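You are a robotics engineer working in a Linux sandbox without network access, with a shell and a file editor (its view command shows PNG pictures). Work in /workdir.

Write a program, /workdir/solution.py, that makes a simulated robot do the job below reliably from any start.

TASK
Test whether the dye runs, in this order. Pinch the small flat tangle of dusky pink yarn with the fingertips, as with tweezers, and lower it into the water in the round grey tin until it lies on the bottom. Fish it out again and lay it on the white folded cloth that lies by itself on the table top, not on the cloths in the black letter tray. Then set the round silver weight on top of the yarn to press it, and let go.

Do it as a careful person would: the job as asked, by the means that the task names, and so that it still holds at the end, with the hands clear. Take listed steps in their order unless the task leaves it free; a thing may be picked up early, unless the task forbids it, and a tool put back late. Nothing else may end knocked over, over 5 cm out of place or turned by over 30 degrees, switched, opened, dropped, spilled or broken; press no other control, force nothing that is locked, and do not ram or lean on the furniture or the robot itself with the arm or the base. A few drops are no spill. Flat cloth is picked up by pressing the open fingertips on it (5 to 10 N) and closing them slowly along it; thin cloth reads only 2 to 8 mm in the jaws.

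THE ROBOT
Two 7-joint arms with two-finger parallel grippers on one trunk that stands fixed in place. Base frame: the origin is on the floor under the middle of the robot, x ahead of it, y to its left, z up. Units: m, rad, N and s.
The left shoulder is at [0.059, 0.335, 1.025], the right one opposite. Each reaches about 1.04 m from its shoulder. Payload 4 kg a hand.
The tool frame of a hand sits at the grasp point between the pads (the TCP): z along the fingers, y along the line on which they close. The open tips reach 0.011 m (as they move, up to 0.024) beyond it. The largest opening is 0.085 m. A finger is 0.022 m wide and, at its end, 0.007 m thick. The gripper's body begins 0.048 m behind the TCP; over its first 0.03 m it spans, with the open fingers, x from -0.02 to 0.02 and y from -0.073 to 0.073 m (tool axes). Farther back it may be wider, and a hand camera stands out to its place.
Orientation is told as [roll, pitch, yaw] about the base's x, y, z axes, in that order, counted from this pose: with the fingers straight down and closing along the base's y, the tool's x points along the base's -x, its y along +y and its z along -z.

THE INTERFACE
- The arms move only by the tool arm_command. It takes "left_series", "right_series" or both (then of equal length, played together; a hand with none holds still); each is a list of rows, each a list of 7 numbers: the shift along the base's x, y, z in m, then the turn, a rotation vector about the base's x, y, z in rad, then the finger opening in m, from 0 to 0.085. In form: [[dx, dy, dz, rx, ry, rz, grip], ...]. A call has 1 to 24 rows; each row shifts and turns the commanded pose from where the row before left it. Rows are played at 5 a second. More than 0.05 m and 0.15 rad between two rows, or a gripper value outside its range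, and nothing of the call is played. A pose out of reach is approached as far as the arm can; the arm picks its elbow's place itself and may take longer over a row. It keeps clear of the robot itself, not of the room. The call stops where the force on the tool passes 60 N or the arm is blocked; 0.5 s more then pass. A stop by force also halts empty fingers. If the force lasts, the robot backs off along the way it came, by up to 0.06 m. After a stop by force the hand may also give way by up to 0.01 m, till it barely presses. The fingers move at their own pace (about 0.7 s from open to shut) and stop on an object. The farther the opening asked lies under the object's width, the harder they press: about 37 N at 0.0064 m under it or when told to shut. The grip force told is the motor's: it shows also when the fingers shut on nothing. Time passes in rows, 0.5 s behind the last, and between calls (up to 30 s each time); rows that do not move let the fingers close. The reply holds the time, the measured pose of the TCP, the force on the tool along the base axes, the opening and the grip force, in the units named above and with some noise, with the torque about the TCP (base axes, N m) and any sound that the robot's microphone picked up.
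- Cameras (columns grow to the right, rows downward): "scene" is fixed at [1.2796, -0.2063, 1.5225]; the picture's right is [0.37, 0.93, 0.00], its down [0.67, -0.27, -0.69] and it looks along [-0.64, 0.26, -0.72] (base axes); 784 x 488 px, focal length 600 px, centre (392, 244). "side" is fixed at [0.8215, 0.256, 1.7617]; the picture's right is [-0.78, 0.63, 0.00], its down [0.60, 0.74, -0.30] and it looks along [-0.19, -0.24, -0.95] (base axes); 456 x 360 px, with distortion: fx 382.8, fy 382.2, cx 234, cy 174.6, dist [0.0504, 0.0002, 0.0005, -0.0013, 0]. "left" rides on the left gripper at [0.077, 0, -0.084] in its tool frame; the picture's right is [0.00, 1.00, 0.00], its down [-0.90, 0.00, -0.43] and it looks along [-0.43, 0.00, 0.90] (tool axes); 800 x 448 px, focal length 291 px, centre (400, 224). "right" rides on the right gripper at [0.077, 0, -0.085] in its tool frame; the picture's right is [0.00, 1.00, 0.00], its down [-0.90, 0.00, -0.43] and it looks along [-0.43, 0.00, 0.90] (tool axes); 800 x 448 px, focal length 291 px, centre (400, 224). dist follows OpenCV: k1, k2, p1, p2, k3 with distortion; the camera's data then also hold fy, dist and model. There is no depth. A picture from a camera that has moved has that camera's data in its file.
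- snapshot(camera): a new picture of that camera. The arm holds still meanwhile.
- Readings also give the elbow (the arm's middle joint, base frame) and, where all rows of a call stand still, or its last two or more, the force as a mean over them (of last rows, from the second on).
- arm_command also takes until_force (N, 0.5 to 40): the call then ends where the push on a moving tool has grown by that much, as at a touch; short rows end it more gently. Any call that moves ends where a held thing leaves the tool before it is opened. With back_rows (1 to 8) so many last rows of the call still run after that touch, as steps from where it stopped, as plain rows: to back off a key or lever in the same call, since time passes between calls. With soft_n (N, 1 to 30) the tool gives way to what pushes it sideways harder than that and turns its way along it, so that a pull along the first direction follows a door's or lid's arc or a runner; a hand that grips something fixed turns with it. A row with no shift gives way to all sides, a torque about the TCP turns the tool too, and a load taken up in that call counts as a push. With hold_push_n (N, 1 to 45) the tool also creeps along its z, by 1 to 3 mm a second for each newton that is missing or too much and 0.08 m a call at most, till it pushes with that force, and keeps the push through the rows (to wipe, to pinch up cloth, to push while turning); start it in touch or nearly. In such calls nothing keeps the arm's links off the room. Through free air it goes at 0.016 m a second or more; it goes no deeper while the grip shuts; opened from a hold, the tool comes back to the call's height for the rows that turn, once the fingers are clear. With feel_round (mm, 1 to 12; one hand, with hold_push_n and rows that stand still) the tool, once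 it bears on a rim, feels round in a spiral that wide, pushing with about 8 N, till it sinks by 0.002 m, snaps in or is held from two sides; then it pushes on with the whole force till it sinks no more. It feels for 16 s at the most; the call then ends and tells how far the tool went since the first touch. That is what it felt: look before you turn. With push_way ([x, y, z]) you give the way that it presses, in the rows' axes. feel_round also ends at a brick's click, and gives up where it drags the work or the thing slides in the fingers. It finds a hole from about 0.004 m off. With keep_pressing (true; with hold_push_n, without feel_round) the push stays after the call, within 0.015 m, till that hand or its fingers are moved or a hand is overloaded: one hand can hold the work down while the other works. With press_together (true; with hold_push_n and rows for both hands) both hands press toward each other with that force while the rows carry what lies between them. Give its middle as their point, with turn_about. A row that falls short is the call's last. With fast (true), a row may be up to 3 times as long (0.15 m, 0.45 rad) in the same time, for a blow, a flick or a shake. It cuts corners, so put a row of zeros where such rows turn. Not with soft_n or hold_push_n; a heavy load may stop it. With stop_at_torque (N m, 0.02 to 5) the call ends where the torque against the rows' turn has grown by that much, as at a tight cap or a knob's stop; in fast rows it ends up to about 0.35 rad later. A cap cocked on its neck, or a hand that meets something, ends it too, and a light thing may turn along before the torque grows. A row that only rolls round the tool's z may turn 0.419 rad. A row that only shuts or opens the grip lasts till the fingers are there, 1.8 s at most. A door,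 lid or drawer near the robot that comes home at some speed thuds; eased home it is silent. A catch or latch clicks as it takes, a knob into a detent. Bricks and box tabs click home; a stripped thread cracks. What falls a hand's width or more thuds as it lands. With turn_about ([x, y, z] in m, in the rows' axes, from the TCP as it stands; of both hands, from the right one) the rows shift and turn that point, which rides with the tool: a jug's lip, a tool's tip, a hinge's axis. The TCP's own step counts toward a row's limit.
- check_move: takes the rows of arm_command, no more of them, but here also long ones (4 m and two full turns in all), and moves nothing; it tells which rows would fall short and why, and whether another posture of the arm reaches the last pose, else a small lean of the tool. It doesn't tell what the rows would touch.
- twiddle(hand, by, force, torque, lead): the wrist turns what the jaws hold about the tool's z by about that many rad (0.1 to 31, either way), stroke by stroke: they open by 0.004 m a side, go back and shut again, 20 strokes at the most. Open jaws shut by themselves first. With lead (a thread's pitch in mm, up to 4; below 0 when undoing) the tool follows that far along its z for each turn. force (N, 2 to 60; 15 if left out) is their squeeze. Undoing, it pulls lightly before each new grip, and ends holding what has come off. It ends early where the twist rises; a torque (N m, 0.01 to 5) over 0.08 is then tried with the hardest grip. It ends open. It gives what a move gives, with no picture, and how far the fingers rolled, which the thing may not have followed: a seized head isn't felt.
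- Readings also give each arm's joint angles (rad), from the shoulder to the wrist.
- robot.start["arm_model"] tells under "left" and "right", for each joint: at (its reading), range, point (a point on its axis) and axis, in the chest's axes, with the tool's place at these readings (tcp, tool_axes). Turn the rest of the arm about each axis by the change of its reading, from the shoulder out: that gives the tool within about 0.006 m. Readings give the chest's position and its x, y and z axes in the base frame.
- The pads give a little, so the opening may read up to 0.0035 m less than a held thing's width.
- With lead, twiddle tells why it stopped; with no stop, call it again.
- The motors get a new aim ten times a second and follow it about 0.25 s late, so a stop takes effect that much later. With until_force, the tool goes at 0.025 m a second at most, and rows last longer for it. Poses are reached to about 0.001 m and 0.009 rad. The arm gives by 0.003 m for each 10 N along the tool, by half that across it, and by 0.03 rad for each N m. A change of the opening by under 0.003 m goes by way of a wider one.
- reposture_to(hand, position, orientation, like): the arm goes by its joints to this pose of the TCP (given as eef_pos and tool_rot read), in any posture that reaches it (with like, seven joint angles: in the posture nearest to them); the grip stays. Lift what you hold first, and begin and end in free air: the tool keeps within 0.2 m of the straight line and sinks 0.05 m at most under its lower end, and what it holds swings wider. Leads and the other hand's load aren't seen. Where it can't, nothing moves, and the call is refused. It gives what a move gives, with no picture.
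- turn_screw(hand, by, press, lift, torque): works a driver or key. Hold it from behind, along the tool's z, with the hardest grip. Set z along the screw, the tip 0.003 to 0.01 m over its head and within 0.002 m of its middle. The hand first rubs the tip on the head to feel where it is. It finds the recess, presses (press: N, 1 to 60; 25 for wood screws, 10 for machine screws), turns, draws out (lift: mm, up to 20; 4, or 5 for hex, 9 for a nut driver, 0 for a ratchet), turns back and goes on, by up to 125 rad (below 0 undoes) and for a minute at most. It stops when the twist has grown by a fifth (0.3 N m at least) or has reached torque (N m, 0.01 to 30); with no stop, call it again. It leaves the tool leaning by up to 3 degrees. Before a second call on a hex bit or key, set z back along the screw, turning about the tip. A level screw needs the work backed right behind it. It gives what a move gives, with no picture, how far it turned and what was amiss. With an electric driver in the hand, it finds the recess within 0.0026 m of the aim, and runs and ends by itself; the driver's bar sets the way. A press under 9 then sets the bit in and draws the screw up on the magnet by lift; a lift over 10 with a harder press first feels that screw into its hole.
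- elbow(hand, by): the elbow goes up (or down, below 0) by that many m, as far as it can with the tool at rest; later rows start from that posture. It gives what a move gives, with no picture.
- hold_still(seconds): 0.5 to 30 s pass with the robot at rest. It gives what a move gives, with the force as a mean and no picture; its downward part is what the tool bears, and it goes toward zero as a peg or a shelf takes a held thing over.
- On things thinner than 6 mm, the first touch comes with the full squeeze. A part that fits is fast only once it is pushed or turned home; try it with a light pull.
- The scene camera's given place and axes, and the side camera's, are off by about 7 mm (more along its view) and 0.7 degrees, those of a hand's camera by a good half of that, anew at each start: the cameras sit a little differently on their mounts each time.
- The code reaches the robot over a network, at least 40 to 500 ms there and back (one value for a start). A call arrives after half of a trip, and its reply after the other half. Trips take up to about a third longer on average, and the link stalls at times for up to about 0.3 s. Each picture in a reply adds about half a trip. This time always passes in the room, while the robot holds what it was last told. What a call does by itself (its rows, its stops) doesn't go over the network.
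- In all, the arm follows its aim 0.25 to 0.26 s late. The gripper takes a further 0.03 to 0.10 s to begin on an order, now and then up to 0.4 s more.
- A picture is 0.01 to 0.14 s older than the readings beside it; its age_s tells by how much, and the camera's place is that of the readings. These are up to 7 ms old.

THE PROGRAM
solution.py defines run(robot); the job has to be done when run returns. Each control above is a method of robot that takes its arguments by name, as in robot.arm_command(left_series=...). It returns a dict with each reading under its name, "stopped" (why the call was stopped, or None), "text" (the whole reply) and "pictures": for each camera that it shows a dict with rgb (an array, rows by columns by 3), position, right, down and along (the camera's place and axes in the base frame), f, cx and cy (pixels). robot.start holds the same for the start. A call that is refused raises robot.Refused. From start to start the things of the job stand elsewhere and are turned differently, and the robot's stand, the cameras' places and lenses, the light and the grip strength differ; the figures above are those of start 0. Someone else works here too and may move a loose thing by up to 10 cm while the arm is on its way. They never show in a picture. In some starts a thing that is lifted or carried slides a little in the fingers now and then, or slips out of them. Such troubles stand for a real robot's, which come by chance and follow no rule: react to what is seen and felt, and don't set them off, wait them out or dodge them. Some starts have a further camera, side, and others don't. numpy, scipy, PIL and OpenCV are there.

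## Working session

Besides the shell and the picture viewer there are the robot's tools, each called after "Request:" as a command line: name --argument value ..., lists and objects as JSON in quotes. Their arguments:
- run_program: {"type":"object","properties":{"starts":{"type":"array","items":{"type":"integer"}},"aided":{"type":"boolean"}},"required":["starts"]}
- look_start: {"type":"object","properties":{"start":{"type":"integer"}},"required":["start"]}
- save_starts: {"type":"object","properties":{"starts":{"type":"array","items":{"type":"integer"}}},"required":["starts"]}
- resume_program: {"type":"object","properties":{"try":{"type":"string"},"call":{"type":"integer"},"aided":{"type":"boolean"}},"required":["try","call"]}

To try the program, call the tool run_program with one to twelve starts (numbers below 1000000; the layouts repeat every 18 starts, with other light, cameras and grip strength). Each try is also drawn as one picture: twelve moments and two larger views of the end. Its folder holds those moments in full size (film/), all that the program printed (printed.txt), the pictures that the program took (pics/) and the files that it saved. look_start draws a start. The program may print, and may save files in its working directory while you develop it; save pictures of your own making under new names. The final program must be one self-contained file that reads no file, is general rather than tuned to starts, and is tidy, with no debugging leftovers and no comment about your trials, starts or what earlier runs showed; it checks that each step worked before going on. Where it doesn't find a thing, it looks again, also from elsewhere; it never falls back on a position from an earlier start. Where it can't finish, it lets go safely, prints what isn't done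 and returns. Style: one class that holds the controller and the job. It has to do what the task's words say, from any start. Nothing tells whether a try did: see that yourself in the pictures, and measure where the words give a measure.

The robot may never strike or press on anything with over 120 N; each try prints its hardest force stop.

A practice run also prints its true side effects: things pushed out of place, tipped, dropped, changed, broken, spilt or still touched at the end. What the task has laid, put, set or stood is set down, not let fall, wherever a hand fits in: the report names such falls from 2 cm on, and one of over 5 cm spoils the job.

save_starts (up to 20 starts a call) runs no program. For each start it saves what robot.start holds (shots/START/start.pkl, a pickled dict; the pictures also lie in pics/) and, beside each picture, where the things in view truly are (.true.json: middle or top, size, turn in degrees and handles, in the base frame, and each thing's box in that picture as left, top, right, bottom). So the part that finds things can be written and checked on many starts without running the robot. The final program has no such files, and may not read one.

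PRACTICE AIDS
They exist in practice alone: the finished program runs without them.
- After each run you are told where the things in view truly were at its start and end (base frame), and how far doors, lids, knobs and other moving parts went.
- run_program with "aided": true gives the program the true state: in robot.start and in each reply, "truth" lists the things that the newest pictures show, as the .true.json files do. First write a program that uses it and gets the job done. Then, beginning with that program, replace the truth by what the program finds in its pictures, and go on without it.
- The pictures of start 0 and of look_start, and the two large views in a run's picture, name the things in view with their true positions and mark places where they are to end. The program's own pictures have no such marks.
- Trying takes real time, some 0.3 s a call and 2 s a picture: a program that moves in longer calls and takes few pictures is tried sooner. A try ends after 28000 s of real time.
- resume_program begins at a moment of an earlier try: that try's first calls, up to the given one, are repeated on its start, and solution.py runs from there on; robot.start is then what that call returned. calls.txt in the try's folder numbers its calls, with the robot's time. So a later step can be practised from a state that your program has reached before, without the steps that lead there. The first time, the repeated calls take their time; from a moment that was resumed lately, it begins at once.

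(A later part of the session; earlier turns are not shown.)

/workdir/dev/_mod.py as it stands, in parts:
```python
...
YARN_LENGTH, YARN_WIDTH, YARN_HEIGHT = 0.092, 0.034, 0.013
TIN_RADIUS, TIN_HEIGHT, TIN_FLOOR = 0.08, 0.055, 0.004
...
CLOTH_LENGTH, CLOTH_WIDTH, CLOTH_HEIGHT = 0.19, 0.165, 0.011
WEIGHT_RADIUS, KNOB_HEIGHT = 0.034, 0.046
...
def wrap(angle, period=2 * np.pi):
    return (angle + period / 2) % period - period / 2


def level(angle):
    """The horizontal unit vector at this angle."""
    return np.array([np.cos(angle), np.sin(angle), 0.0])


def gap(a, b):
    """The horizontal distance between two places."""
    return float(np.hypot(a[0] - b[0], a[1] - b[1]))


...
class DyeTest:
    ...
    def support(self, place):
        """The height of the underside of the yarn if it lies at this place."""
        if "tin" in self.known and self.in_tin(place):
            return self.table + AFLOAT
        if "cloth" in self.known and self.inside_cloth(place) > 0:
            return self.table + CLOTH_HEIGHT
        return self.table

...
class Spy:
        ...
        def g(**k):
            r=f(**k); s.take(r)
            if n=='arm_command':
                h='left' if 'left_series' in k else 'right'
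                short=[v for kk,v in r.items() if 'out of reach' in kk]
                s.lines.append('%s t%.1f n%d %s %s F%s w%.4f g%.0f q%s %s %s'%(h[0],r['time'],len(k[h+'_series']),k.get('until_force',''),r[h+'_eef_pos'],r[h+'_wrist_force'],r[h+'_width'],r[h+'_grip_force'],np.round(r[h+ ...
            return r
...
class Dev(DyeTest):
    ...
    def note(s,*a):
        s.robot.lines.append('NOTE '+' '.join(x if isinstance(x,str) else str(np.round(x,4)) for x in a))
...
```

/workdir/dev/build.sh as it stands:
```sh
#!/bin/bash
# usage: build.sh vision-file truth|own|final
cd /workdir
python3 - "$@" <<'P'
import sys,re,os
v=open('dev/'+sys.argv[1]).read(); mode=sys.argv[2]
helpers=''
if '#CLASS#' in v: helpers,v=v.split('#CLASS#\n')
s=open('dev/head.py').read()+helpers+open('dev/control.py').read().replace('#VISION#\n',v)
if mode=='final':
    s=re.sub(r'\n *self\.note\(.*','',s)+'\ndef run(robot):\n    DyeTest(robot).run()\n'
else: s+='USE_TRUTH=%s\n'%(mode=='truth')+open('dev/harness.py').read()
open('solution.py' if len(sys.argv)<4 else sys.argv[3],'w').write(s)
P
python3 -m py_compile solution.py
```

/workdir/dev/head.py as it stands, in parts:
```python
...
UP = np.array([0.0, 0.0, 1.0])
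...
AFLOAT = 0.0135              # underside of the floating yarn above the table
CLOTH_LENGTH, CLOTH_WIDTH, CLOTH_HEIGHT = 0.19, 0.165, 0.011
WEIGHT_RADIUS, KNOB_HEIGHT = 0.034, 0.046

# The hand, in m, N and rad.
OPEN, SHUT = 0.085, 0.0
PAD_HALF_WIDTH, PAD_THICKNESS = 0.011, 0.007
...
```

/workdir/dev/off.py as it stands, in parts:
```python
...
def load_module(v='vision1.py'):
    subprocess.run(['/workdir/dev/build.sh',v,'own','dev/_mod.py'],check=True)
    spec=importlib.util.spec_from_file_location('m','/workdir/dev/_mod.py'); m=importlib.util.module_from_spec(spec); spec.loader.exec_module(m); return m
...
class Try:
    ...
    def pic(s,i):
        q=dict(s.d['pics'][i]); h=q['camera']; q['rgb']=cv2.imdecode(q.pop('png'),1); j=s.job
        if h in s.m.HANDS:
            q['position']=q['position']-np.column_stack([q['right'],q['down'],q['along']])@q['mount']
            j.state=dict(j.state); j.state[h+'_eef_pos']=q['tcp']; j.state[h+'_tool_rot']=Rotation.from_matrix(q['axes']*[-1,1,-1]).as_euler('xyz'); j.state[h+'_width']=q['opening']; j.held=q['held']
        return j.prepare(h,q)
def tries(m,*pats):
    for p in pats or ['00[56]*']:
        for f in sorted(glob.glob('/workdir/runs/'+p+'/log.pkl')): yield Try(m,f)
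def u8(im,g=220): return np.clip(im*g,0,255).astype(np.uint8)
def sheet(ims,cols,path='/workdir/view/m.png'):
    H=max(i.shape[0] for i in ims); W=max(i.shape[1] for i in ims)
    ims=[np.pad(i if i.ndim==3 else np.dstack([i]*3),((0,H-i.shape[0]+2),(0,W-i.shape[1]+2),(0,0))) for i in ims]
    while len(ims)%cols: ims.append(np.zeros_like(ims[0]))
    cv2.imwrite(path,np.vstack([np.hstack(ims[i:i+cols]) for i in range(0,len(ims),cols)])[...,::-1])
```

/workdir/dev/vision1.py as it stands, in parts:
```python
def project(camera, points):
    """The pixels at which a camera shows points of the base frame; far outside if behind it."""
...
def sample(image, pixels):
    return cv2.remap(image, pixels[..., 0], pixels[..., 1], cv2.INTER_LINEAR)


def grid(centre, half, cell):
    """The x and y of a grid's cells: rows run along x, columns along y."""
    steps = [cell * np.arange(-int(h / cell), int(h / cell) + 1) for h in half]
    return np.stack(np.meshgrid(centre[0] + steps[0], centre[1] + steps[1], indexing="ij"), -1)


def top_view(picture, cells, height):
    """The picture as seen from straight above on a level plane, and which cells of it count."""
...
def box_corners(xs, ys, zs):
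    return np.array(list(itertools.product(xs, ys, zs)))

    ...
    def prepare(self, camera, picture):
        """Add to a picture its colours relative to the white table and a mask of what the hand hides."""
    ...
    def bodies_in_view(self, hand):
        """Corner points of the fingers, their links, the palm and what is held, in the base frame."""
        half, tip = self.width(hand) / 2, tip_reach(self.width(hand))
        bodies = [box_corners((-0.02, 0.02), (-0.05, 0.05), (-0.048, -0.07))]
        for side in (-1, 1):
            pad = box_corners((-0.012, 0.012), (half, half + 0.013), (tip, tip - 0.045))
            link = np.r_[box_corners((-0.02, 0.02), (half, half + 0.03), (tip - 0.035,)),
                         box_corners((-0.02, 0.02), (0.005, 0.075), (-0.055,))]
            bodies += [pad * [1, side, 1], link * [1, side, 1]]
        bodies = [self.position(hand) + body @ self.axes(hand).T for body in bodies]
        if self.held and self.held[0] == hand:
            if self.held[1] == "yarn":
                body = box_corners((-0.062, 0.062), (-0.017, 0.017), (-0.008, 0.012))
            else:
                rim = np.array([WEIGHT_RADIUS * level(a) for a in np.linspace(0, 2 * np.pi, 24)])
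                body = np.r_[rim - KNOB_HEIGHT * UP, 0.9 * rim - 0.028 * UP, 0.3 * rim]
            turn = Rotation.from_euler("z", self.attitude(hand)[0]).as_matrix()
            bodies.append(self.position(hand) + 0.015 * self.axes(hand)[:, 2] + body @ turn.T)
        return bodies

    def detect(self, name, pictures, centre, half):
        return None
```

View /workdir/view/m.png

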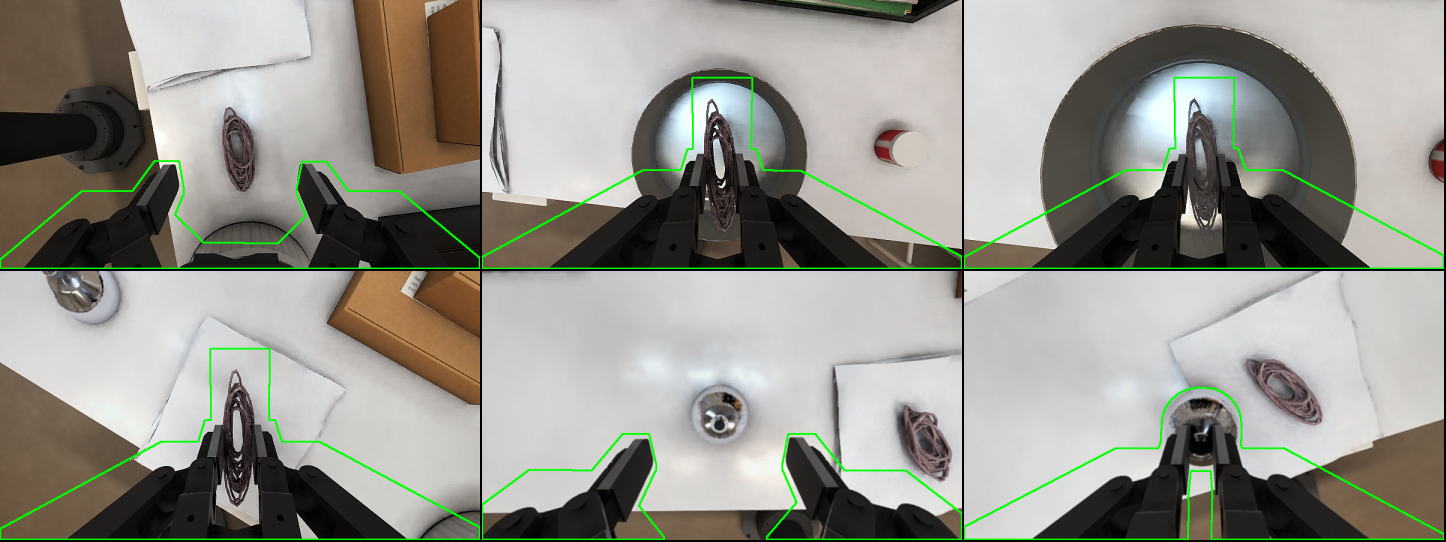

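```bash
cd /workdir; python3 - <<'E'
s=open('dev/vision1.py').read()
s=s.replace('''np.r_[box_corners((-0.02, 0.02), (half, half + 0.03), (tip - 0.035,)),
                         box_corners((-0.02, 0.02), (0.005, 0.075), (-0.055,))]''','''np.r_[box_corners((-0.018, 0.018), (half, half + 0.02), (tip - 0.04,)),
                         box_corners((-0.02, 0.02), (0.005, 0.07), (-0.058,))]''')
s=s.replace('''#CLASS#
''','''def ramp(values, low, high):
    return np.clip((values - low) / (high - low), 0, 1)


def average(values, kernel):
    """The mean of the values around each cell, weighted by the kernel."""
    kernel = np.float32(kernel / np.abs(kernel).sum())
    return cv2.filter2D(np.float32(values), -1, kernel, borderType=cv2.BORDER_CONSTANT)


def pinkness(image):
    """How much each cell has the yarn's colour: dusky, reddish, and neither brown nor bright red."""
    red, green, blue = np.moveaxis(np.log(cv2.GaussianBlur(image, (0, 0), 0.7) + 0.06), -1, 0)
    tint = red - green - np.maximum(green - blue, 0) - 0.5 * np.maximum(blue - green - 0.08, 0)
    return ramp(tint, 0.03, 0.1) * ramp(red - green, 0.62, 0.48) * ramp(green, -0.15, -0.3)


def edge_field(image, seen, faint):
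    """Edges as complex numbers: the size nears 1 on a clear edge, the phase is twice its direction."""
    logs = cv2.GaussianBlur(np.log(image + 0.1), (0, 0), 0.7)
    slope = (np.gradient(logs, axis=0) + 1j * np.gradient(logs, axis=1)).astype(np.complex64)
    square = (slope ** 2).mean(2)
    return seen * square / (np.abs(square) + faint ** 2)


def ring_match(field, seen, inner, outer, cell):
    """How well the edges around each cell run along a ring, and how much of the ring is seen."""
    offsets = grid((0, 0), (outer + 3 * cell,) * 2, cell) @ [1, 1j]
    radii = np.abs(offsets)
    ring = np.exp(-0.5 * ((radii - np.clip(radii, inner, outer)) / (0.7 * cell)) ** 2) / np.maximum(radii, cell)
    ring /= ring.sum()
    pattern = ring * np.exp(2j * np.angle(offsets))
    match = sum(cv2.filter2D(np.float32(part(field)), -1, np.float32(part(pattern)),
                             borderType=cv2.BORDER_CONSTANT) for part in (np.real, np.imag))
    return match, average(seen, ring)


def disc(radius, cell):
    return np.linalg.norm(grid((0, 0), (radius, radius), cell), axis=-1) <= radius


def peak(score, cells):
    """The place of the highest score, between cells, and that score."""
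    i, j = np.unravel_index(score[1:-1, 1:-1].argmax(), np.subtract(score.shape, 2))
    near = score[i:i + 3, j:j + 3]
    offset = [(b - a) / (4 * near[1, 1] - 2 * (a + b) + 1e-9) for a, b in (near[::2, 1], near[1, ::2])]
    return cells[i + 1, j + 1] + np.clip(offset, -1, 1) * (cells[1, 1] - cells[0, 0]), float(near[1, 1])


#CLASS#
''')
s=s[:s.index("    def detect(")]+'''    def find_tin(self, pictures, centre, half):
        """The tin: a sharp circle of its radius at the height of its rim, with a grey wall inside."""
        cell = 0.002
        cells = grid(centre, np.add(half, TIN_RADIUS), cell)
        match = share = 0.0
        for picture in pictures:
            image, seen = top_view(picture, cells, self.table + TIN_HEIGHT)
            rim, rim_seen = ring_match(edge_field(image, seen, 0.04), seen,
                                       TIN_RADIUS - 0.0015, TIN_RADIUS - 0.0005, cell)
            radii = np.linalg.norm(grid((0, 0), (TIN_RADIUS, TIN_RADIUS), cell), axis=-1)
            wall = (radii > TIN_RADIUS - 0.008) & (radii < TIN_RADIUS - 0.003)
            grey = average(seen * ramp(image.max(2), 0.8, 0.6), wall) / np.maximum(average(seen, wall), 0.1)
            match, share = match + rim * ramp(grey, 0.2, 0.6), share + rim_seen
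        place, score = peak(match / np.maximum(share, 0.45), cells)
        return np.array([*place, 0.0]), score / 0.45

    def find_weight(self, pictures, centre, half):
        """The weight: a round foot, and above it a dome whose mirror images run in rings."""
        cell = 0.0012 if max(half) < 0.2 else 0.002
        cells = grid(centre, np.add(half, WEIGHT_RADIUS), cell)
        base = self.weight_base(centre) if max(half) < 0.2 else self.table
        match = share = 0.0
        for picture in pictures:
            image, seen = top_view(picture, cells, base + 0.004)
            foot, foot_seen = ring_match(edge_field(image, seen, 0.012), seen, 0.033, 0.034, cell)
            image, seen = top_view(picture, cells, base + 0.022)
            field = edge_field(image, seen, 0.05)
            dome, _ = ring_match(field, seen, 0.016, 0.029, cell)
            middle = disc(0.022, cell)
            chrome = (ramp(average(np.abs(field), middle), 0.2, 0.45)
                      * ramp(average(image.mean(2), middle), 0.85, 0.72)
                      * ramp(average(image[..., 0] - image[..., 1], middle), 0.12, 0.08))
            match, share = match + chrome * (foot + 0.5 * dome), share + foot_seen
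        place, score = peak(match / np.maximum(share, 0.7), cells)
        return np.array([*place, 0.0]), score / 0.3

    def weight_base(self, place):
        if "yarn" in self.known and gap(place, self.known["yarn"]) < 0.025:
            return self.support(place) + YARN_HEIGHT
        return self.support(place)

    def pink_map(self, pictures, cells, height):
        views = [top_view(picture, cells, height) for picture in pictures]
        seen = sum(seen for _, seen in views)
        return sum(pinkness(image) * seen for image, seen in views) / np.maximum(seen, 1), np.minimum(seen, 1)

    def find_yarn(self, pictures, centre, half):
        """The yarn: a pink oval of its size with no pink around it."""
        cell = 0.002
        cells = grid(centre, np.add(half, YARN_LENGTH / 2), cell)
        pink, _ = self.pink_map(pictures, cells, self.table + 0.012)
        offsets = grid((0, 0), (0.07, 0.07), cell) @ [1, 1j]
        best = (None, 0.0, 0.0)
        for angle in np.radians(np.arange(0, 180, 15)):
            local = offsets * np.exp(-1j * angle)
            oval, wider = (np.hypot(local.real / (YARN_LENGTH / 2 + more), local.imag / (YARN_WIDTH / 2 + more)) < 1
                           for more in (0, 0.016))
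            place, score = peak(average(pink, oval) - average(pink, wider & ~oval), cells)
            best = max(best, (place, angle, score), key=lambda found: found[2])
        place, angle, score = best
        if score < 0.1:
            return None, 0.0
        # Measure it finely at its own height, by the outline of its pink strands.
        cells = grid(place, (0.07, 0.07), 0.001)
        pink, seen = self.pink_map(pictures, cells, self.support(place) + 0.008)
        local = (cells - place) @ [1, 1j] * np.exp(-1j * angle)
        strands = (pink > 0.5) & (np.hypot(local.real / 0.066, local.imag / 0.032) < 1)
        solid = cv2.morphologyEx(np.uint8(strands), cv2.MORPH_CLOSE, np.ones((5, 5)))
        count, labels, stats, _ = cv2.connectedComponentsWithStats(solid)
        if count < 2:
            return None, 0.0
        large = np.flatnonzero(stats[1:, cv2.CC_STAT_AREA] > 0.2 * stats[1:, cv2.CC_STAT_AREA].max()) + 1
        body = np.zeros_like(solid)
        cv2.fillConvexPoly(body, cv2.convexHull(cv2.findNonZero(np.uint8(np.isin(labels, large)))), 1)
        points = cells[body > 0]
        if len(points) < 500:
            return None, 0.0
        spreads, directions = np.linalg.eigh(np.cov(points.T))
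        width, length = 4 * np.sqrt(spreads)
        self.size = (length, width)
        if not (0.065 < length < 0.12 and 0.02 < width < 0.055):
            return None, 0.0
        return np.array([*points.mean(0), np.arctan2(directions[1, 1], directions[0, 1])]), score / 0.25

    def find_cloth(self, pictures, centre, half):
        """The cloth: a plain white oblong of its size, whose faint edges have bare table beside them."""
        cell = 0.002
        cells = grid(centre, np.add(half, 0.14), cell)
        field = total = white = 0.0
        for picture in pictures:
            image, seen = top_view(picture, cells, self.table + 0.008)
            field, total = field + edge_field(image, seen, 0.012), total + seen
            white = white + seen * ramp(image.min(2), 0.5, 0.7)
        count = np.maximum(total, 1)
        layers = np.float32(np.dstack([field.real / count, field.imag / count, white / count, total / count]))
        layers = cv2.resize(layers, None, fx=0.5, fy=0.5, interpolation=cv2.INTER_AREA)
        cell, corner = 2 * cell, cells[0, 0] + cell / 2
        best = (None, 0.0)
        for angle in np.radians(np.arange(0, 180, 4)):
            turn = np.array([level(angle)[:2], level(angle + np.pi / 2)[:2]])
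            turned = centre + grid((0, 0), np.abs(turn) @ half + 0.14, cell) @ turn
            cosine, sine, white, seen = np.moveaxis(sample(layers, np.float32((turned - corner) / cell)[..., ::-1]), -1, 0)
            across = cosine * np.cos(2 * angle) + sine * np.sin(2 * angle)
            sides, shares = [], []
            for axis, sign, size, other in ((0, 1, CLOTH_LENGTH, CLOTH_WIDTH), (1, -1, CLOTH_WIDTH, CLOTH_LENGTH)):
                run, play = [1, 1], [1, 1]
                run[axis], play[axis] = int(0.45 * other / cell) * 2 + 1, 3
                edge = cv2.GaussianBlur(cv2.dilate(np.maximum(sign * across, 0), np.ones(play)), (3, 3), 0)
                edge, beside, share = (cv2.blur(layer, run, borderType=cv2.BORDER_CONSTANT) for layer in (edge, white, seen))
                bare = ramp(beside / np.maximum(share, 0.05), 0.3, 0.8)
                for way in (-1, 1):
                    steps = way * int(round(size / 2 / cell))
                    sides.append(np.roll(edge, -steps, axis) * (0.35 + 0.65 * np.roll(bare, -steps - 4 * way, axis)))
                    shares.append(np.roll(share, -steps, axis))
            inner = (int((CLOTH_WIDTH - 0.035) / cell) | 1, int((CLOTH_LENGTH - 0.035) / cell) | 1)
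            plain, share = (cv2.blur(layer, inner) for layer in (white * (np.hypot(cosine, sine) < 0.35), seen))
            sides, shares = np.array(sides), np.array(shares)
            score = np.sqrt(np.maximum(sides * shares, 0)).sum(0) / np.maximum(shares.sum(0), 2.4)
            score = score ** 2 * ramp(plain / np.maximum(share, 0.2), 0.4, 0.75)
            score[(np.abs(turned - centre) > half).any(-1)] = 0
            index = np.unravel_index(score.argmax(), score.shape)
            best = max(best, (np.array([*turned[index], angle]), float(score[index])), key=lambda found: found[1])
        return best[0], best[1] / 0.3

    def detect(self, name, pictures, centre, half):
        if name == "ends":
            return None
        place, self.score = getattr(self, "find_" + name)(pictures, centre, half)
        self.raw = place
        return place if self.score >= 1 else None

'''
open('dev/vision1.py','w').write(s)
E
cat > dev/ev.py <<'E'
from off import *
import time
m=load_module(); names=sys.argv[1].split(','); rows={}; verbose='-v' in sys.argv
for t in tries(m,*[a for a in sys.argv[2:] if a[0]!='-']):
    for c in t.d['cases']:
        n=c['name']
        if n not in names: continue
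        if c['true'] is None: c['true']=t.d.get('truth',{}).get(n)
        if c['true'] is None: continue
        t.job.known=dict(c['known']); t.job.table=c['table']; pics=[t.pic(i) for i in c['ids']]; t0=time.time(); t.job.size=None
        t.job.detect(n,pics,c['centre'],c['half']); g=t.job.raw; e=np.full(2,999.) if g is None else 1000*(g[:2]-c['true'][:2])
        a=0 if g is None or n in('tin','weight') else np.degrees(m.wrap(g[2]-c['true'][2],np.pi))
        if n=='yarn' and g is not None: e=np.array([e@m.level(c['true'][2])[:2],e@m.level(c['true'][2]+np.pi/2)[:2]])
        key=(n,'wide' if max(c['half'])>.2 else 'held' if pics[0].get('held') else 'near')
        rows.setdefault(key,[]).append((*e,a,t.job.score,time.time()-t0))
        lim={'yarn':8,'tin':6,'weight':3 if key[1]!='wide' else 8,'cloth':12}[n]
        if verbose or np.hypot(*e)>lim or t.job.score<1.25: print(t.name,c['ids'],key,np.round(e,1),round(a),'score %.2f'%t.job.score,np.round(t.job.size,3) if t.job.size else '')
for k,v in sorted(rows.items()):
    v=np.array(v); ok=v[np.hypot(v[:,0],v[:,1])<30]
    print(k,len(v),'ok',len(ok),'mean',ok[:,:3].mean(0).round(1),'sd',ok[:,:3].std(0).round(1),'max',np.abs(ok[:,:3]).max(0).round(1),'score min/med %.2f %.2f'%(ok[:,3].min(),np.median(ok[:,3])),'t %.1f'%v[:,4].mean())
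E
cd dev; (python3 ev.py yarn,tin > /tmp/a.txt 2>&1 &  python3 ev.py weight,cloth > /tmp/b.txt 2>&1; wait); tail -25 /tmp/a.txt; tail -40 /tmp/b.txt
```

```text
005_start1 [2] ('tin', 'near') [14.  31.1] 0 score 1.24 
005_start4 [2] ('tin', 'near') [202.9  85.6] 0 score 0.85 
006_start18 [2] ('tin', 'near') [ 73.3 179.6] 0 score 1.10 
006_start19 [2] ('tin', 'near') [ 3.6 -0.1] 0 score 1.21 
006_start20 [5] ('tin', 'near') [1.7 1.5] 0 score 1.04 
006_start21 [2] ('tin', 'near') [ 9.5 52.9] 0 score 0.63 
006_start21 [5] ('tin', 'near') [179.8 116. ] 0 score 0.86 
006_start24 [0, 1] ('tin', 'wide') [-1.1  0.6] 0 score 1.24 
006_start25 [2] ('tin', 'near') [208.5 160.8] 0 score 0.55 
006_start27 [2] ('tin', 'near') [ 0.2 58.2] 0 score 0.73 
006_start27 [5] ('tin', 'near') [48.1 45.5] 0 score 0.79 
006_start28 [2] ('tin', 'near') [16.2 41.2] 0 score 1.00 
006_start30 [2] ('tin', 'near') [26.2 36. ] 0 score 0.94 
('tin', 'held') 14 ok 14 mean [0.7 0.1 0. ] sd [1.4 1.  0. ] max [3.5 2.1 0. ] score min/med 2.01 2.08 t 0.0
('tin', 'near') 46 ok 36 mean [1.2 0.2 0. ] sd [1.3 1.4 0. ] max [3.6 4.5 0. ] score min/med 1.04 1.85 t 0.0
('tin', 'wide') 23 ok 23 mean [0.9 1.8 0. ] sd [1.8 2.4 0. ] max [3.4 5.4 0. ] score min/med 1.24 1.55 t 0.3
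('yarn', 'held') 14 ok 14 mean [-2.  -0.  -1.4] sd [2.3 0.9 1.2] max [5.9 1.9 2.7] score min/med 2.80 2.92 t 0.1
('yarn', 'near') 61 ok 61 mean [-2.   0.  -2.5] sd [1.5 1.2 0.9] max [5.2 2.9 4.4] score min/med 2.72 2.92 t 0.1
('yarn', 'wide') 23 ok 23 mean [-2.7 -0.1 -2. ] sd [2.3 2.  1. ] max [6.5 4.1 3.8] score min/med 1.84 2.83 t 0.4
005_start1 [6] ('cloth', 'held') [12.   0.4] 2 score 2.27 
005_start1 [7] ('cloth', 'near') [  13.4 -127.3] 6 score 1.11 
005_start1 [8] ('weight', 'near') [ 3.8 -0.2] 0 score 2.78 
005_start1 [11] ('weight', 'near') [3.2 0.3] 0 score 2.80 
005_start4 [6] ('cloth', 'held') [16.5 -1.2] 5 score 2.03 
005_start4 [7] ('cloth', 'near') [  13.4 -127.3] 1 score 0.99 
006_start18 [8] ('cloth', 'near') [ -0.7 104.3] -8 score 0.91 
006_start18 [9] ('weight', 'near') [4.3 0. ] 0 score 2.98 
006_start19 [8] ('cloth', 'near') [   9.9 -104.2] -78 score 0.98 
006_start19 [10, 11] ('weight', 'wide') [ 9.3 -3.7] 0 score 2.17 
006_start19 [12] ('weight', 'near') [-1.  -4.5] 0 score 2.50 
006_start20 [0, 1] ('weight', 'wide') [ -190.6 -1215.9] 0 score 2.36 
006_start20 [3, 4] ('weight', 'wide') [ -192.5 -1204.3] 0 score 2.40 
006_start20 [11] ('cloth', 'near') [  45.6 -127.9] 63 score 0.81 
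006_start20 [13, 14] ('cloth', 'wide') [279.5 298.9] -29 score 1.57 
006_start20 [13, 14] ('weight', 'wide') [ -192.9 -1202.8] 0 score 2.40 
006_start21 [11] ('cloth', 'near') [12.8 91.1] 89 score 0.85 
006_start21 [12] ('weight', 'near') [3.6 0.6] 0 score 3.11 
006_start24 [8] ('cloth', 'near') [  25.7 -105.6] -69 score 0.95 
006_start25 [8] ('cloth', 'near') [  38.6 -105.5] -1 score 0.87 
006_start26 [11] ('cloth', 'near') [8. 0.] 5 score 1.13 
006_start27 [11] ('cloth', 'near') [  11.8 -111.4] -86 score 1.09 
006_start28 [8] ('cloth', 'near') [   4.1 -116. ] -86 score 1.20 
006_start28 [9] ('weight', 'near') [ 3.3 -0.8] 0 score 3.02 
006_start29 [0, 1] ('weight', 'wide') [ -340.3 -1239.8] 0 score 2.34 
006_start29 [3, 4] ('weight', 'wide') [ -340.3 -1239.6] 0 score 2.29 
006_start29 [11] ('cloth', 'near') [  33.7 -129.2] -63 score 1.24 
006_start29 [12] ('weight', 'near') [6. 2.] 0 score 2.81 
006_start30 [8] ('cloth', 'near') [116.2   3.9] 0 score 0.94 
006_start30 [9] ('weight', 'near') [ 5.6 -0.3] 0 score 2.85 
006_start30 [12] ('weight', 'near') [ 3.7 -0.3] 0 score 3.19 
006_start31 [8] ('cloth', 'near') [128.6  26.3] -81 score 0.91 
('cloth', 'held') 14 ok 14 mean [4.4 2.8 1.8] sd [5.  2.2 1.7] max [16.5  6.1  5. ] score min/med 2.03 2.28 t 0.1
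('cloth', 'near') 14 ok 1 mean [8. 0. 5.] sd [0. 0. 0.] max [8. 0. 5.] score min/med 1.13 1.13 t 0.1
('cloth', 'wide') 23 ok 22 mean [1.5 1.6 1.1] sd [3.1 3.3 1.3] max [8.4 8.1 3. ] score min/med 1.27 1.96 t 1.1
('weight', 'near') 32 ok 32 mean [ 1.3 -0.4  0. ] sd [2.1 1.1 0. ] max [6.  4.5 0. ] score min/med 2.46 3.00 t 0.1
('weight', 'wide') 23 ok 18 mean [ 0.9 -0.2  0. ] sd [3.7 2.7 0. ] max [9.3 5.4 0. ] score min/med 2.02 2.30 t 0.4
```

```bash
cd /workdir/dev; cat > t2.py <<'E'
from off import *
m=load_module(); ims=[]
def show(t,name,ids,half=.06,cell=.0004,dz=.004,centre=None):
    c=[c for c in t.d['cases'] if c['name']==name and c['ids']==ids][0]
    t.job.known=dict(c['known']); t.job.table=c['table']; pics=[t.pic(i) for i in ids]; t.job.detect(name,pics,c['centre'],c['half']); g=t.job.raw
    ce=c['true'][:2] if centre is None else g[:2]
    cells=m.grid(ce,(half,half),cell); im,seen=m.top_view(pics[-1] if centre else pics[0],cells,c['table']+dz); o=u8(im*(.5+.5*seen[...,None])).copy()
    for p,col in ((c['true'],(0,255,0)),(g,(255,0,0))):
        q=((p[:2]-cells[0,0])/cell)[::-1]
        if name=='weight': cv2.circle(o,tuple(q.round().astype(int)),int(.034/cell),col,1)
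        else: cv2.polylines(o,[np.int32([q+(a*m.CLOTH_LENGTH/2*m.level(p[2])[:2]+b*m.CLOTH_WIDTH/2*m.level(p[2]+np.pi/2)[:2])[::-1]/cell for a,b in((1,1),(1,-1),(-1,-1),(-1,1))])],True,col,1)
    ims.append(o)
T={t.name:t for t in tries(m,'006_start29','006_start30','006_start18','005_start4','006_start20')}
show(T['006_start29'],'weight',[12]); show(T['006_start30'],'weight',[9]); show(T['006_start18'],'weight',[9]); show(T['006_start29'],'weight',[0,1],.15,.001,centre=1)
show(T['005_start4'],'cloth',[6],.15,.001,.008); show(T['006_start29'],'cloth',[11],.15,.001,.008); show(T['006_start20'],'cloth',[13,14],.15,.001,.008); show(T['006_start30'],'cloth',[0,1],.15,.001,.008)
sheet(ims,4)
E
python3 t2.py
```

```text
(no output)
```

View /workdir/view/m.png

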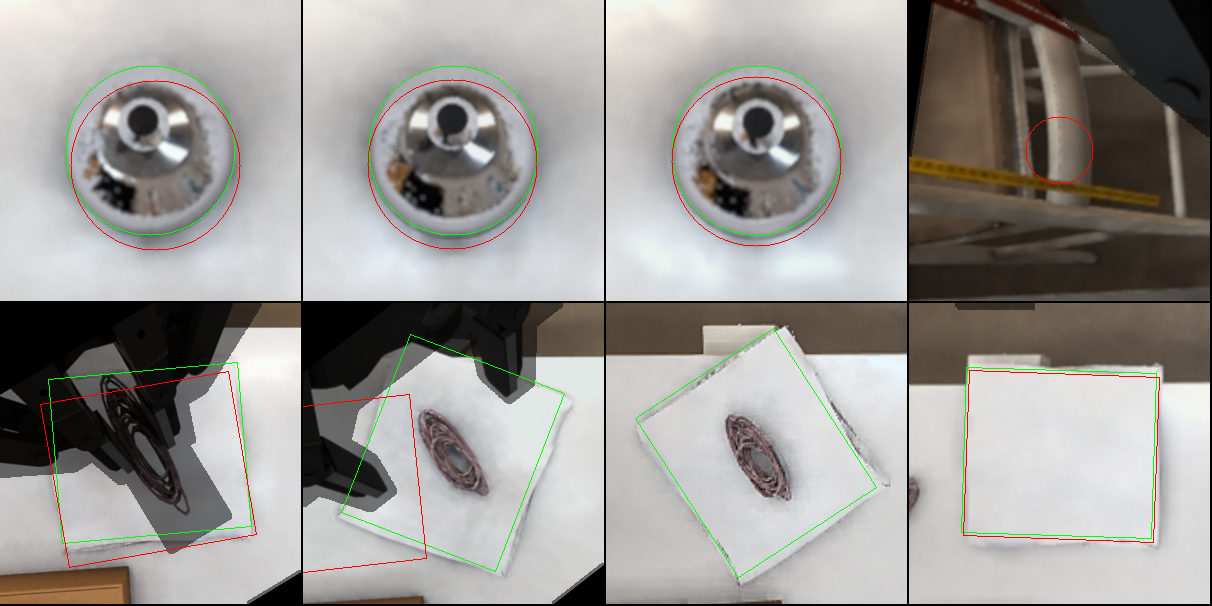

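```bash
cd /workdir; python3 - <<'E'
s=open('dev/vision1.py').read()
s=s[:s.index("    def find_tin(")]+'''    # Each finder gives a place within `half` of `centre`, and a score that is over 1 if it is sure.

    def find_tin(self, picture, centre, half):
        """The tin: a sharp circle of its radius at the height of its rim, with a grey wall inside."""
        cell = 0.002
        cells = grid(centre, np.add(half, TIN_RADIUS), cell)
        image, seen = top_view(picture, cells, self.table + TIN_HEIGHT)
        rim, share = ring_match(edge_field(image, seen, 0.04), seen, TIN_RADIUS - 0.002, TIN_RADIUS, cell)
        grey = ramp(image.max(2), 0.8, 0.6) * ramp(image.max(2), 0.08, 0.16)
        wall = seen_average(grey, seen, ring(TIN_RADIUS - 0.008, TIN_RADIUS - 0.003, cell))
        place, score = peak(rim / np.maximum(share, 0.45) * ramp(wall, 0.2, 0.6), cells)
        return np.array([*place, 0.0]), score / 0.6

    def find_weight(self, picture, centre, half):
        """The weight: a round, restless patch of mirror images with white around it."""
        cell = 0.002
        cells = grid(centre, np.add(half, 0.05), cell)
        image, seen = top_view(picture, cells, self.table + 0.015)
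        field = edge_field(image, seen, 0.05)
        rings, share = ring_match(field, seen, 0.02, 0.034, cell)
        middle = ring(0, 0.022, cell)
        place, score = peak(rings / np.maximum(share, 0.8)
                            * ramp(average(np.abs(field), middle), 0.2, 0.45)
                            * ramp(average(image.mean(2), middle), 0.85, 0.72)
                            * ramp(average(image[..., 0] - image[..., 1], middle), 0.12, 0.08)
                            * ramp(seen_average(image.min(2) > 0.55, seen, ring(0.042, 0.055, cell)), 0.3, 0.6),
                            cells)
        if score > 0.05:
            place = self.centre_weight(picture, self.centre_weight(picture, place, 0.002), 0.0005)
        return np.array([*place, 0.0]), score / 0.12

    def centre_weight(self, picture, place, cell):
        """Move the weight's axis to where the picture, wrapped on its surface, is most alike all round."""
        base = self.support(place)
        if "yarn" in self.known and gap(place, self.known["yarn"]) < 0.025:
            base += YARN_HEIGHT
        cells = grid(place, (7.5 * cell,) * 2, cell)
        logs = cv2.GaussianBlur(np.log(picture["image"].mean(2) + 0.3), (0, 0), 0.7)
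        around = np.array([level(angle) for angle in np.linspace(0, 2 * np.pi, 40, endpoint=False)])
        axes = np.dstack([cells, np.full(cells.shape[:2], base)]).reshape(-1, 1, 3)
        score = 0.0
        for radii, heights in WEIGHT_PROFILE:
            steps = np.arange(radii[0], radii[-1], 0.0007)
            surface = steps[:, None, None] * around + np.interp(steps, radii, heights)[:, None, None] * UP
            wrapped = sample(logs, project(picture, axes + surface.reshape(-1, 3))).reshape(len(axes), len(steps), -1)
            slope = np.diff(wrapped, axis=1)
            score = score + ((slope / np.hypot(slope, 0.03)).mean(2) ** 2).sum(1)
        return peak(score.reshape(cells.shape[:2]), cells)[0]

    def find_yarn(self, picture, centre, half):
        """The yarn: a pink oval of its size with no pink around it."""
        cell = 0.002
        cells = grid(centre, np.add(half, YARN_LENGTH / 2), cell)
        image, seen = top_view(picture, cells, self.table + 0.012)
        pink = pinkness(image) * seen
        offsets = grid((0, 0), (0.07, 0.07), cell) @ [1, 1j]
        found = []
        for angle in np.radians(np.arange(0, 180, 15)):
            local = offsets * np.exp(-1j * angle)
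            oval, wider = (np.hypot(local.real / (YARN_LENGTH / 2 + more), local.imag / (YARN_WIDTH / 2 + more)) < 1
                           for more in (0, 0.016))
            found.append((*peak(average(pink, oval) - average(pink, wider & ~oval), cells), angle))
        place, score, angle = max(found, key=lambda option: option[1])
        # Measure it finely at its own height, by the outline of its pink strands.
        cells = grid(place, (0.07, 0.07), 0.001)
        image, seen = top_view(picture, cells, self.support(place) + 0.008)
        local = (cells - place) @ [1, 1j] * np.exp(-1j * angle)
        strands = (pinkness(image) * seen > 0.5) & (np.hypot(local.real / 0.066, local.imag / 0.032) < 1)
        _, labels = cv2.connectedComponents(cv2.morphologyEx(np.uint8(strands), cv2.MORPH_CLOSE, np.ones((5, 5))))
        solid = np.uint8((labels > 0) & (np.bincount(labels.ravel())[labels] > 150))
        if not solid.any():
            return None, 0.0
        points = cells[cv2.fillConvexPoly(solid, cv2.convexHull(cv2.findNonZero(solid)), 1) > 0]
        spreads, directions = np.linalg.eigh(np.cov(points.T))
        width, length = 4 * np.sqrt(np.abs(spreads))
        self.note("size", length, width)
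        if not (0.07 < length < 0.12 and 0.02 < width < 0.055):
            return None, 0.0
        return np.array([*points.mean(0), np.arctan2(directions[1, 1], directions[0, 1])]), score / 0.35

    def find_cloth(self, picture, centre, half):
        """The cloth: a plain white oblong of its size, whose faint edges have bare table beside them."""
        cells = grid(centre, np.add(half, 0.14), 0.002)
        image, seen = top_view(picture, cells, self.table + 0.008)
        for name in ("yarn", "weight"):
            if name in self.known and not (self.held and self.held[1] == name):
                seen[np.linalg.norm(cells - self.known[name][:2], axis=-1) < 0.055] = 0
        field = edge_field(image, seen, 0.012)
        white = seen * ramp(image.min(2), 0.5, 0.7)
        layers = np.float32(np.dstack([field.real, field.imag, white, white * (np.abs(field) < 0.5), seen]))
        layers = cv2.blur(layers, (2, 2))
        found = []
        for angle in np.radians(np.arange(0, 180, 3)):
            turn = np.array([level(angle)[:2], level(angle + np.pi / 2)[:2]])
            turned = centre + grid((0, 0), np.abs(turn) @ half + 0.14, 0.004) @ turn
            pixels = np.float32((turned - cells[0, 0]) / 0.002 + 0.5)[..., ::-1]
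            cosine, sine, *others = (sample(layer, pixels) for layer in np.moveaxis(layers, -1, 0).copy())
            score = oblong_match(cosine * np.cos(2 * angle) + sine * np.sin(2 * angle), *others, 0.004)
            place, score = peak(score * (np.abs(turned - centre) <= half).all(-1), turned[..., :2])
            found.append((np.array([*place, angle]), score / 0.4))
        return max(found, key=lambda option: option[1])

    def detect(self, name, pictures, centre, half):
        if name == "ends":
            return None
        finder = getattr(self, "find_" + name)
        place, score = max((finder(picture, centre, half) for picture in pictures), key=lambda option: option[1])
        self.raw, self.score = place, score
        return place if score > 1 else None

'''
a=s.index("def ring_match("); b=s.index("#CLASS#")
s=s[:a]+'''def ring(inner, outer, cell):
    """A kernel that covers the ring between two radii."""
    radii = np.linalg.norm(grid((0, 0), (outer + 2 * cell,) * 2, cell), axis=-1)
    return np.exp(-0.5 * ((radii - np.clip(radii, inner, outer)) / (0.6 * cell)) ** 2)


def ring_match(field, seen, inner, outer, cell):
    """How well the edges around each cell run along a ring, and how much of the ring is seen."""
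    kernel = ring(inner, outer, cell)
    phase = 2 * np.angle(grid((0, 0), (outer + 2 * cell,) * 2, cell) @ [1, 1j])
    match = average(field.real, kernel, np.cos(phase)) + average(field.imag, kernel, np.sin(phase))
    return match, average(seen, kernel)


def oblong_match(across, white, plain, seen, cell):
    """How well a cloth, lengthwise along the rows, fits around each cell.

    `across` is positive on edges that cross that direction and negative on those that follow it.
    """
    sides, shares = [], []
    for axis, sign, size, other in ((0, 1, CLOTH_LENGTH, CLOTH_WIDTH), (1, -1, CLOTH_WIDTH, CLOTH_LENGTH)):
        run, play = [1, 1], [1, 1]
        run[axis], play[axis] = int(0.9 * other / cell) | 1, 3
        edge = cv2.GaussianBlur(cv2.dilate(np.float32(np.maximum(sign * across, 0)), np.ones(play)), (3, 3), 0)
        edge, beside, share = (cv2.blur(layer, run, borderType=cv2.BORDER_CONSTANT) for layer in (edge, white, seen))
        bare = 0.35 + 0.65 * ramp(beside / np.maximum(share, 0.05), 0.3, 0.8)
        for way in (-1, 1):
            steps = way * round(size / 2 / cell)
            sides.append(np.roll(edge, -steps, axis) * np.roll(bare, -steps - 4 * way, axis))
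            shares.append(np.roll(share, -steps, axis))
    outline = np.sqrt(np.abs(np.multiply(sides, shares))).sum(0) / np.maximum(np.sum(shares, axis=0), 2.4)
    inside = (int((CLOTH_WIDTH - 0.04) / cell) | 1, int((CLOTH_LENGTH - 0.04) / cell) | 1)
    return outline ** 2 * ramp(cv2.blur(plain, inside) / np.maximum(cv2.blur(seen, inside), 0.1), 0.6, 0.92)


def peak(score, cells):
    """The place of the highest score, between cells, and that score."""
    i, j = np.unravel_index(score[1:-1, 1:-1].argmax(), np.subtract(score.shape, 2))
    near, place = score[i:i + 3, j:j + 3], cells[i + 1, j + 1]
    for (a, b), neighbour in ((near[::2, 1], cells[i + 2, j + 1]), (near[1, ::2], cells[i + 1, j + 2])):
        offset = (b - a) / max(4 * near[1, 1] - 2 * (a + b), 1e-9)
        place = place + np.clip(offset, -1, 1) * (neighbour - cells[i + 1, j + 1])
    return place, float(near[1, 1])


'''+s[b:]
a=s.index("def average("); b=s.index("def pinkness")
s=s[:a]+'''def average(values, kernel, factors=1.0):
    """The mean of the values around each cell, weighted by the kernel."""
    kernel = np.float32(factors * kernel / kernel.sum())
    return cv2.filter2D(np.float32(values), -1, kernel, borderType=cv2.BORDER_CONSTANT)


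def seen_average(values, seen, kernel):
    return average(values * seen, kernel) / np.maximum(average(seen, kernel), 0.1)


'''+s[b:]
s=s.replace('turned[..., :2])','turned)')
open('dev/vision1.py','w').write(s)
h=open('dev/head.py').read()
h=h.replace("0.19, 0.165, 0.011","0.194, 0.17, 0.011").replace('''KNOB_HEIGHT = 0.034, 0.046
''','''KNOB_HEIGHT = 0.034, 0.046
WEIGHT_PROFILE = (((0.002, 0.005, 0.0085, 0.0105), (0.052, 0.052, 0.046, 0.046)),     # knob: radii, heights
                  ((0.014, 0.019, 0.029, 0.034, 0.038), (0.03, 0.028, 0.018, 0.003, 0.0)))     # dome
''')
open('dev/head.py','w').write(h)
E
cat > dev/ev.py <<'E'
from off import *
import time
m=load_module(); names=sys.argv[1].split(','); rows={}; verbose='-v' in sys.argv; false={}
def blank(p,true,n):
    p=dict(p); r={'yarn':.05,'tin':.085,'weight':.04,'cloth':.14}[n]
    pts=np.array([[*true[:2],z]+r*m.level(a) for a in np.linspace(0,6.28,16) for z in (.74,.8)])
    p['free']=cv2.fillConvexPoly(p['free'].copy(),cv2.convexHull(m.project(p,pts).astype(np.int32)),0); return p
for t in tries(m,*[a for a in sys.argv[2:] if a[0]!='-']):
    fixed=set()
    for c in t.d['cases']:
        n=c['name']
        if n not in names: continue
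        if c['true'] is None: continue
        sets=[([t.pic(i) for i in c['ids']],None)]
        if n not in fixed and '-f' in sys.argv:
            fixed.add(n); sets+=[([t.job.prepare(k,p)],k) for k,p in t.d['start']['pictures'].items() if k not in m.HANDS]
        for pics,cam in sets:
            t.job.known=dict(c['known']); t.job.table=c['table']; t0=time.time(); t.notes.clear()
            if n=='cloth':
                for k in('yarn','weight'):
                    tr=t.d['pics'][c['ids'][0]]['truth'].get(k)
                    if tr: t.job.known[k]=np.array([*tr['centre'][:2],0])
            t.job.detect(n,pics,c['centre'],c['half']); g=t.job.raw; e=np.full(2,999.) if g is None else 1000*(g[:2]-c['true'][:2])
            a=0 if g is None or n in('tin','weight') else np.degrees(m.wrap(g[2]-c['true'][2],np.pi))
            if n=='yarn' and g is not None: e=np.array([e@m.level(c['true'][2])[:2],e@m.level(c['true'][2]+np.pi/2)[:2]])
            key=(n,cam or ('wide' if max(c['half'])>.2 else 'held' if pics[0].get('held') else 'near')); sc=t.job.score
            rows.setdefault(key,[]).append((*e,a,sc,time.time()-t0))
            lim={'yarn':9,'tin':8,'weight':3 if key[1]!='wide' else 10,'cloth':12}[n]*(1 if cam is None else 5)
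            if verbose or (np.hypot(*e)>lim and sc>.9) or (sc<1.2 and not cam and key!=('tin','near')): print(t.name,c['ids'],key,np.round(e,1),round(a),'score %.2f'%sc)
            if '-n' in sys.argv:
                t.job.detect(n,[blank(p,c['true'],n) for p in pics],c['centre'],c['half']); false.setdefault(key,[]).append((round(t.job.score,2),t.name[-7:],c['ids'][0],None if t.job.raw is None else t.job.raw[:2].round(2).tolist()))
for k,v in sorted(rows.items()):
    v=np.array(v); ok=v[(np.hypot(v[:,0],v[:,1])<50)&(v[:,3]>1)]
    if len(ok): print(k,len(v),'ok',len(ok),'mean',ok[:,:3].mean(0).round(1),'sd',ok[:,:3].std(0).round(1),'max',np.abs(ok[:,:3]).max(0).round(1),'score min/med %.2f %.2f'%(ok[:,3].min(),np.median(ok[:,3])),'t %.1f'%v[:,4].mean(),'FALSE' if k in false else '',sorted(false.get(k,[]),key=lambda x:-x[0])[:2] or '')
    else: print(k,len(v),'none ok',v[:,3].round(2))
E
cd dev; export OMP_NUM_THREADS=1; (python3 ev.py yarn,tin,weight -n -f > /tmp/a.txt 2>&1 & sleep 2; python3 ev.py cloth -n -f > /tmp/b.txt 2>&1; wait); tail -40 /tmp/a.txt; tail -30 /tmp/b.txt
```

```text
005_start1 [2] ('tin', 'near') [14.  31.2] 0 score 0.93
006_start19 [12] ('weight', 'near') [0.6 5.7] 0 score 2.41
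006_start20 [0, 1] ('weight', 'side') [-12.4  10.7] 0 score 2.51
006_start21 [12] ('weight', 'near') [2.7 1.4] 0 score 3.59
006_start25 [0, 1] ('weight', 'wide') [-6.7 11.1] 0 score 3.14
006_start26 [0, 1] ('weight', 'scene') [23.1 23.6] 0 score 2.94
006_start26 [0, 1] ('weight', 'side') [ 259.4 -996.5] 0 score 2.73
006_start27 [0, 1] ('weight', 'scene') [12.  16.4] 0 score 1.66
006_start28 [0, 1] ('weight', 'scene') [ 5.6 15.8] 0 score 3.16
006_start28 [0, 1] ('weight', 'side') [18.5  8.9] 0 score 2.06
006_start29 [0, 1] ('tin', 'scene') [-2.  46.1] 0 score 1.07
006_start29 [0, 1] ('weight', 'scene') [-3.4 33.3] 0 score 3.37
006_start31 [0, 1] ('weight', 'side') [ 236.3 -654.7] 0 score 2.39
('tin', 'held') 14 ok 14 mean [0.6 0.1 0. ] sd [1.4 1.  0. ] max [3.4 2.1 0. ] score min/med 1.50 1.56 t 0.0 FALSE [(0.73, '_start4', 3, [0.96, -0.37]), (0.69, 'start20', 6, [0.91, -0.33])]
('tin', 'near') 46 ok 33 mean [1.1 0.2 0. ] sd [1.3 1.4 0. ] max [3.5 4.6 0. ] score min/med 1.00 1.39 t 0.0 FALSE [(0.83, 'start31', 6, [0.86, -0.33]), (0.79, '_start4', 5, [0.96, -0.37])]
('tin', 'scene') 14 ok 11 mean [-1.8  2.9  0. ] sd [ 7.3 18.8  0. ] max [14.4 46.1  0. ] score min/med 1.00 1.11 t 0.2 FALSE [(1.19, 'start26', 0, [0.75, -0.19]), (1.14, 'start29', 0, [0.72, -0.08])]
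('tin', 'side') 14 ok 12 mean [ 1.1 -0.8  0. ] sd [6.7 3.9 0. ] max [16.2  6.5  0. ] score min/med 1.01 1.25 t 0.2 FALSE [(0.76, 'start21', 0, [0.96, 0.57]), (0.72, 'start20', 0, [1.11, 0.25])]
('tin', 'wide') 23 ok 23 mean [1.  0.5 0. ] sd [2.3 1.7 0. ] max [7.2 3.7 0. ] score min/med 1.24 1.32 t 0.3 FALSE [(0.83, 'start26', 3, [0.45, -0.83]), (0.82, '_start4', 0, [0.44, -0.82])]
('weight', 'near') 32 ok 32 mean [ 0.9 -0.   0. ] sd [1.3 1.2 0. ] max [2.8 5.7 0. ] score min/med 2.41 3.43 t 0.1 FALSE [(1.9, 'start28', 12, [0.57, 0.09]), (1.88, 'start20', 18, [0.56, 0.08])]
('weight', 'scene') 14 ok 14 mean [1.8 2.8 0. ] sd [ 8.4 13.9  0. ] max [23.1 33.3  0. ] score min/med 1.66 3.08 t 0.2 FALSE [(2.61, 'start28', 0, [0.71, -0.03]), (2.59, 'start30', 0, [0.72, -0.45])]
('weight', 'side') 14 ok 12 mean [-1.2  0.2  0. ] sd [7.6 6.4 0. ] max [18.5 10.7  0. ] score min/med 2.06 2.75 t 0.2 FALSE [(2.73, 'start26', 0, [1.13, -0.48]), (2.39, 'start31', 0, [0.82, -0.16])]
('weight', 'wide') 23 ok 23 mean [-0.1 -0.7  0. ] sd [3.2 4.4 0. ] max [ 6.7 11.1  0. ] score min/med 2.57 2.96 t 0.4 FALSE [(2.38, 'start20', 13, [0.71, 0.1]), (2.33, 'start26', 0, [0.93, -0.22])]
('yarn', 'held') 14 ok 14 mean [-2.  -0.  -1.4] sd [2.3 0.9 1.2] max [5.9 1.9 2.7] score min/med 2.00 2.08 t 0.1 FALSE [(0.0, '_start1', 12, None), (0.0, '_start4', 9, None)]
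('yarn', 'near') 61 ok 61 mean [-2.   0.  -2.5] sd [1.5 1.2 0.9] max [5.2 2.9 4.4] score min/med 1.94 2.09 t 0.1 FALSE [(0.0, '_start1', 2, None), (0.0, '_start1', 4, None)]
('yarn', 'scene') 14 ok 14 mean [-2.9 -1.4 -2.3] sd [ 5.9 15.2  2.4] max [10.4 40.1  6.1] score min/med 2.05 2.21 t 0.4 FALSE [(0.71, 'start27', 0, [0.42, 0.81]), (0.66, 'start25', 0, [0.41, -0.7])]
('yarn', 'side') 14 ok 14 mean [-2.6 -0.2 -2.5] sd [4.4 5.  0.9] max [ 8.5 15.4  3.8] score min/med 1.79 2.18 t 0.4 FALSE [(0.0, '_start1', 0, None), (0.0, '_start4', 0, None)]
('yarn', 'wide') 23 ok 23 mean [-2.9  0.6 -2.6] sd [2.6 2.6 1.5] max [8.1 5.5 5.2] score min/med 2.14 2.29 t 0.7 FALSE [(0.68, 'start18', 0, [0.95, -0.26]), (0.68, 'start26', 3, [0.96, -0.26])]
005_start4 [6] ('cloth', 'held') [14.8 -1.6] 4 score 1.65
006_start25 [8] ('cloth', 'near') [13.3  4.9] -89 score 1.16
006_start30 [8] ('cloth', 'near') [11.   5.2] 5 score 1.35
('cloth', 'held') 14 ok 14 mean [4.1 2.5 2.4] sd [4.2 2.  1.8] max [14.8  5.2  5. ] score min/med 1.65 1.82 t 0.2 FALSE [(0.28, 'start20', 10, [0.77, -0.01]), (0.25, 'start29', 10, [0.77, 0.05])]
('cloth', 'near') 14 ok 14 mean [ 3.3  2.2 -4.8] sd [ 4.2  2.8 23.4] max [13.3  5.4 89. ] score min/med 1.16 1.48 t 0.2 FALSE [(0.23, 'start20', 11, [0.77, -0.01]), (0.22, 'start29', 11, [0.75, 0.04])]
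('cloth', 'scene') 14 ok 14 mean [-1.8  3.1  1.3] sd [ 6.3 14.   1.2] max [11.9 34.   3. ] score min/med 1.42 1.58 t 1.3 FALSE [(1.44, 'start20', 0, [0.95, -0.71]), (1.25, 'start28', 0, [0.96, -0.79])]
('cloth', 'side') 14 ok 14 mean [0.3 0.9 1.3] sd [4.5 6.4 1.2] max [ 8.5 18.   3. ] score min/med 1.29 1.63 t 1.3 FALSE [(1.79, '_start1', 0, [1.0, -0.32]), (1.39, 'start21', 0, [0.94, -0.24])]
('cloth', 'wide') 23 ok 23 mean [2.  1.3 1.9] sd [2.9 3.4 1.2] max [9.2 8.7 4. ] score min/med 1.49 1.85 t 2.6 FALSE [(1.1, 'start29', 0, [0.93, 0.25]), (1.06, 'start29', 3, [0.92, 0.25])]
```

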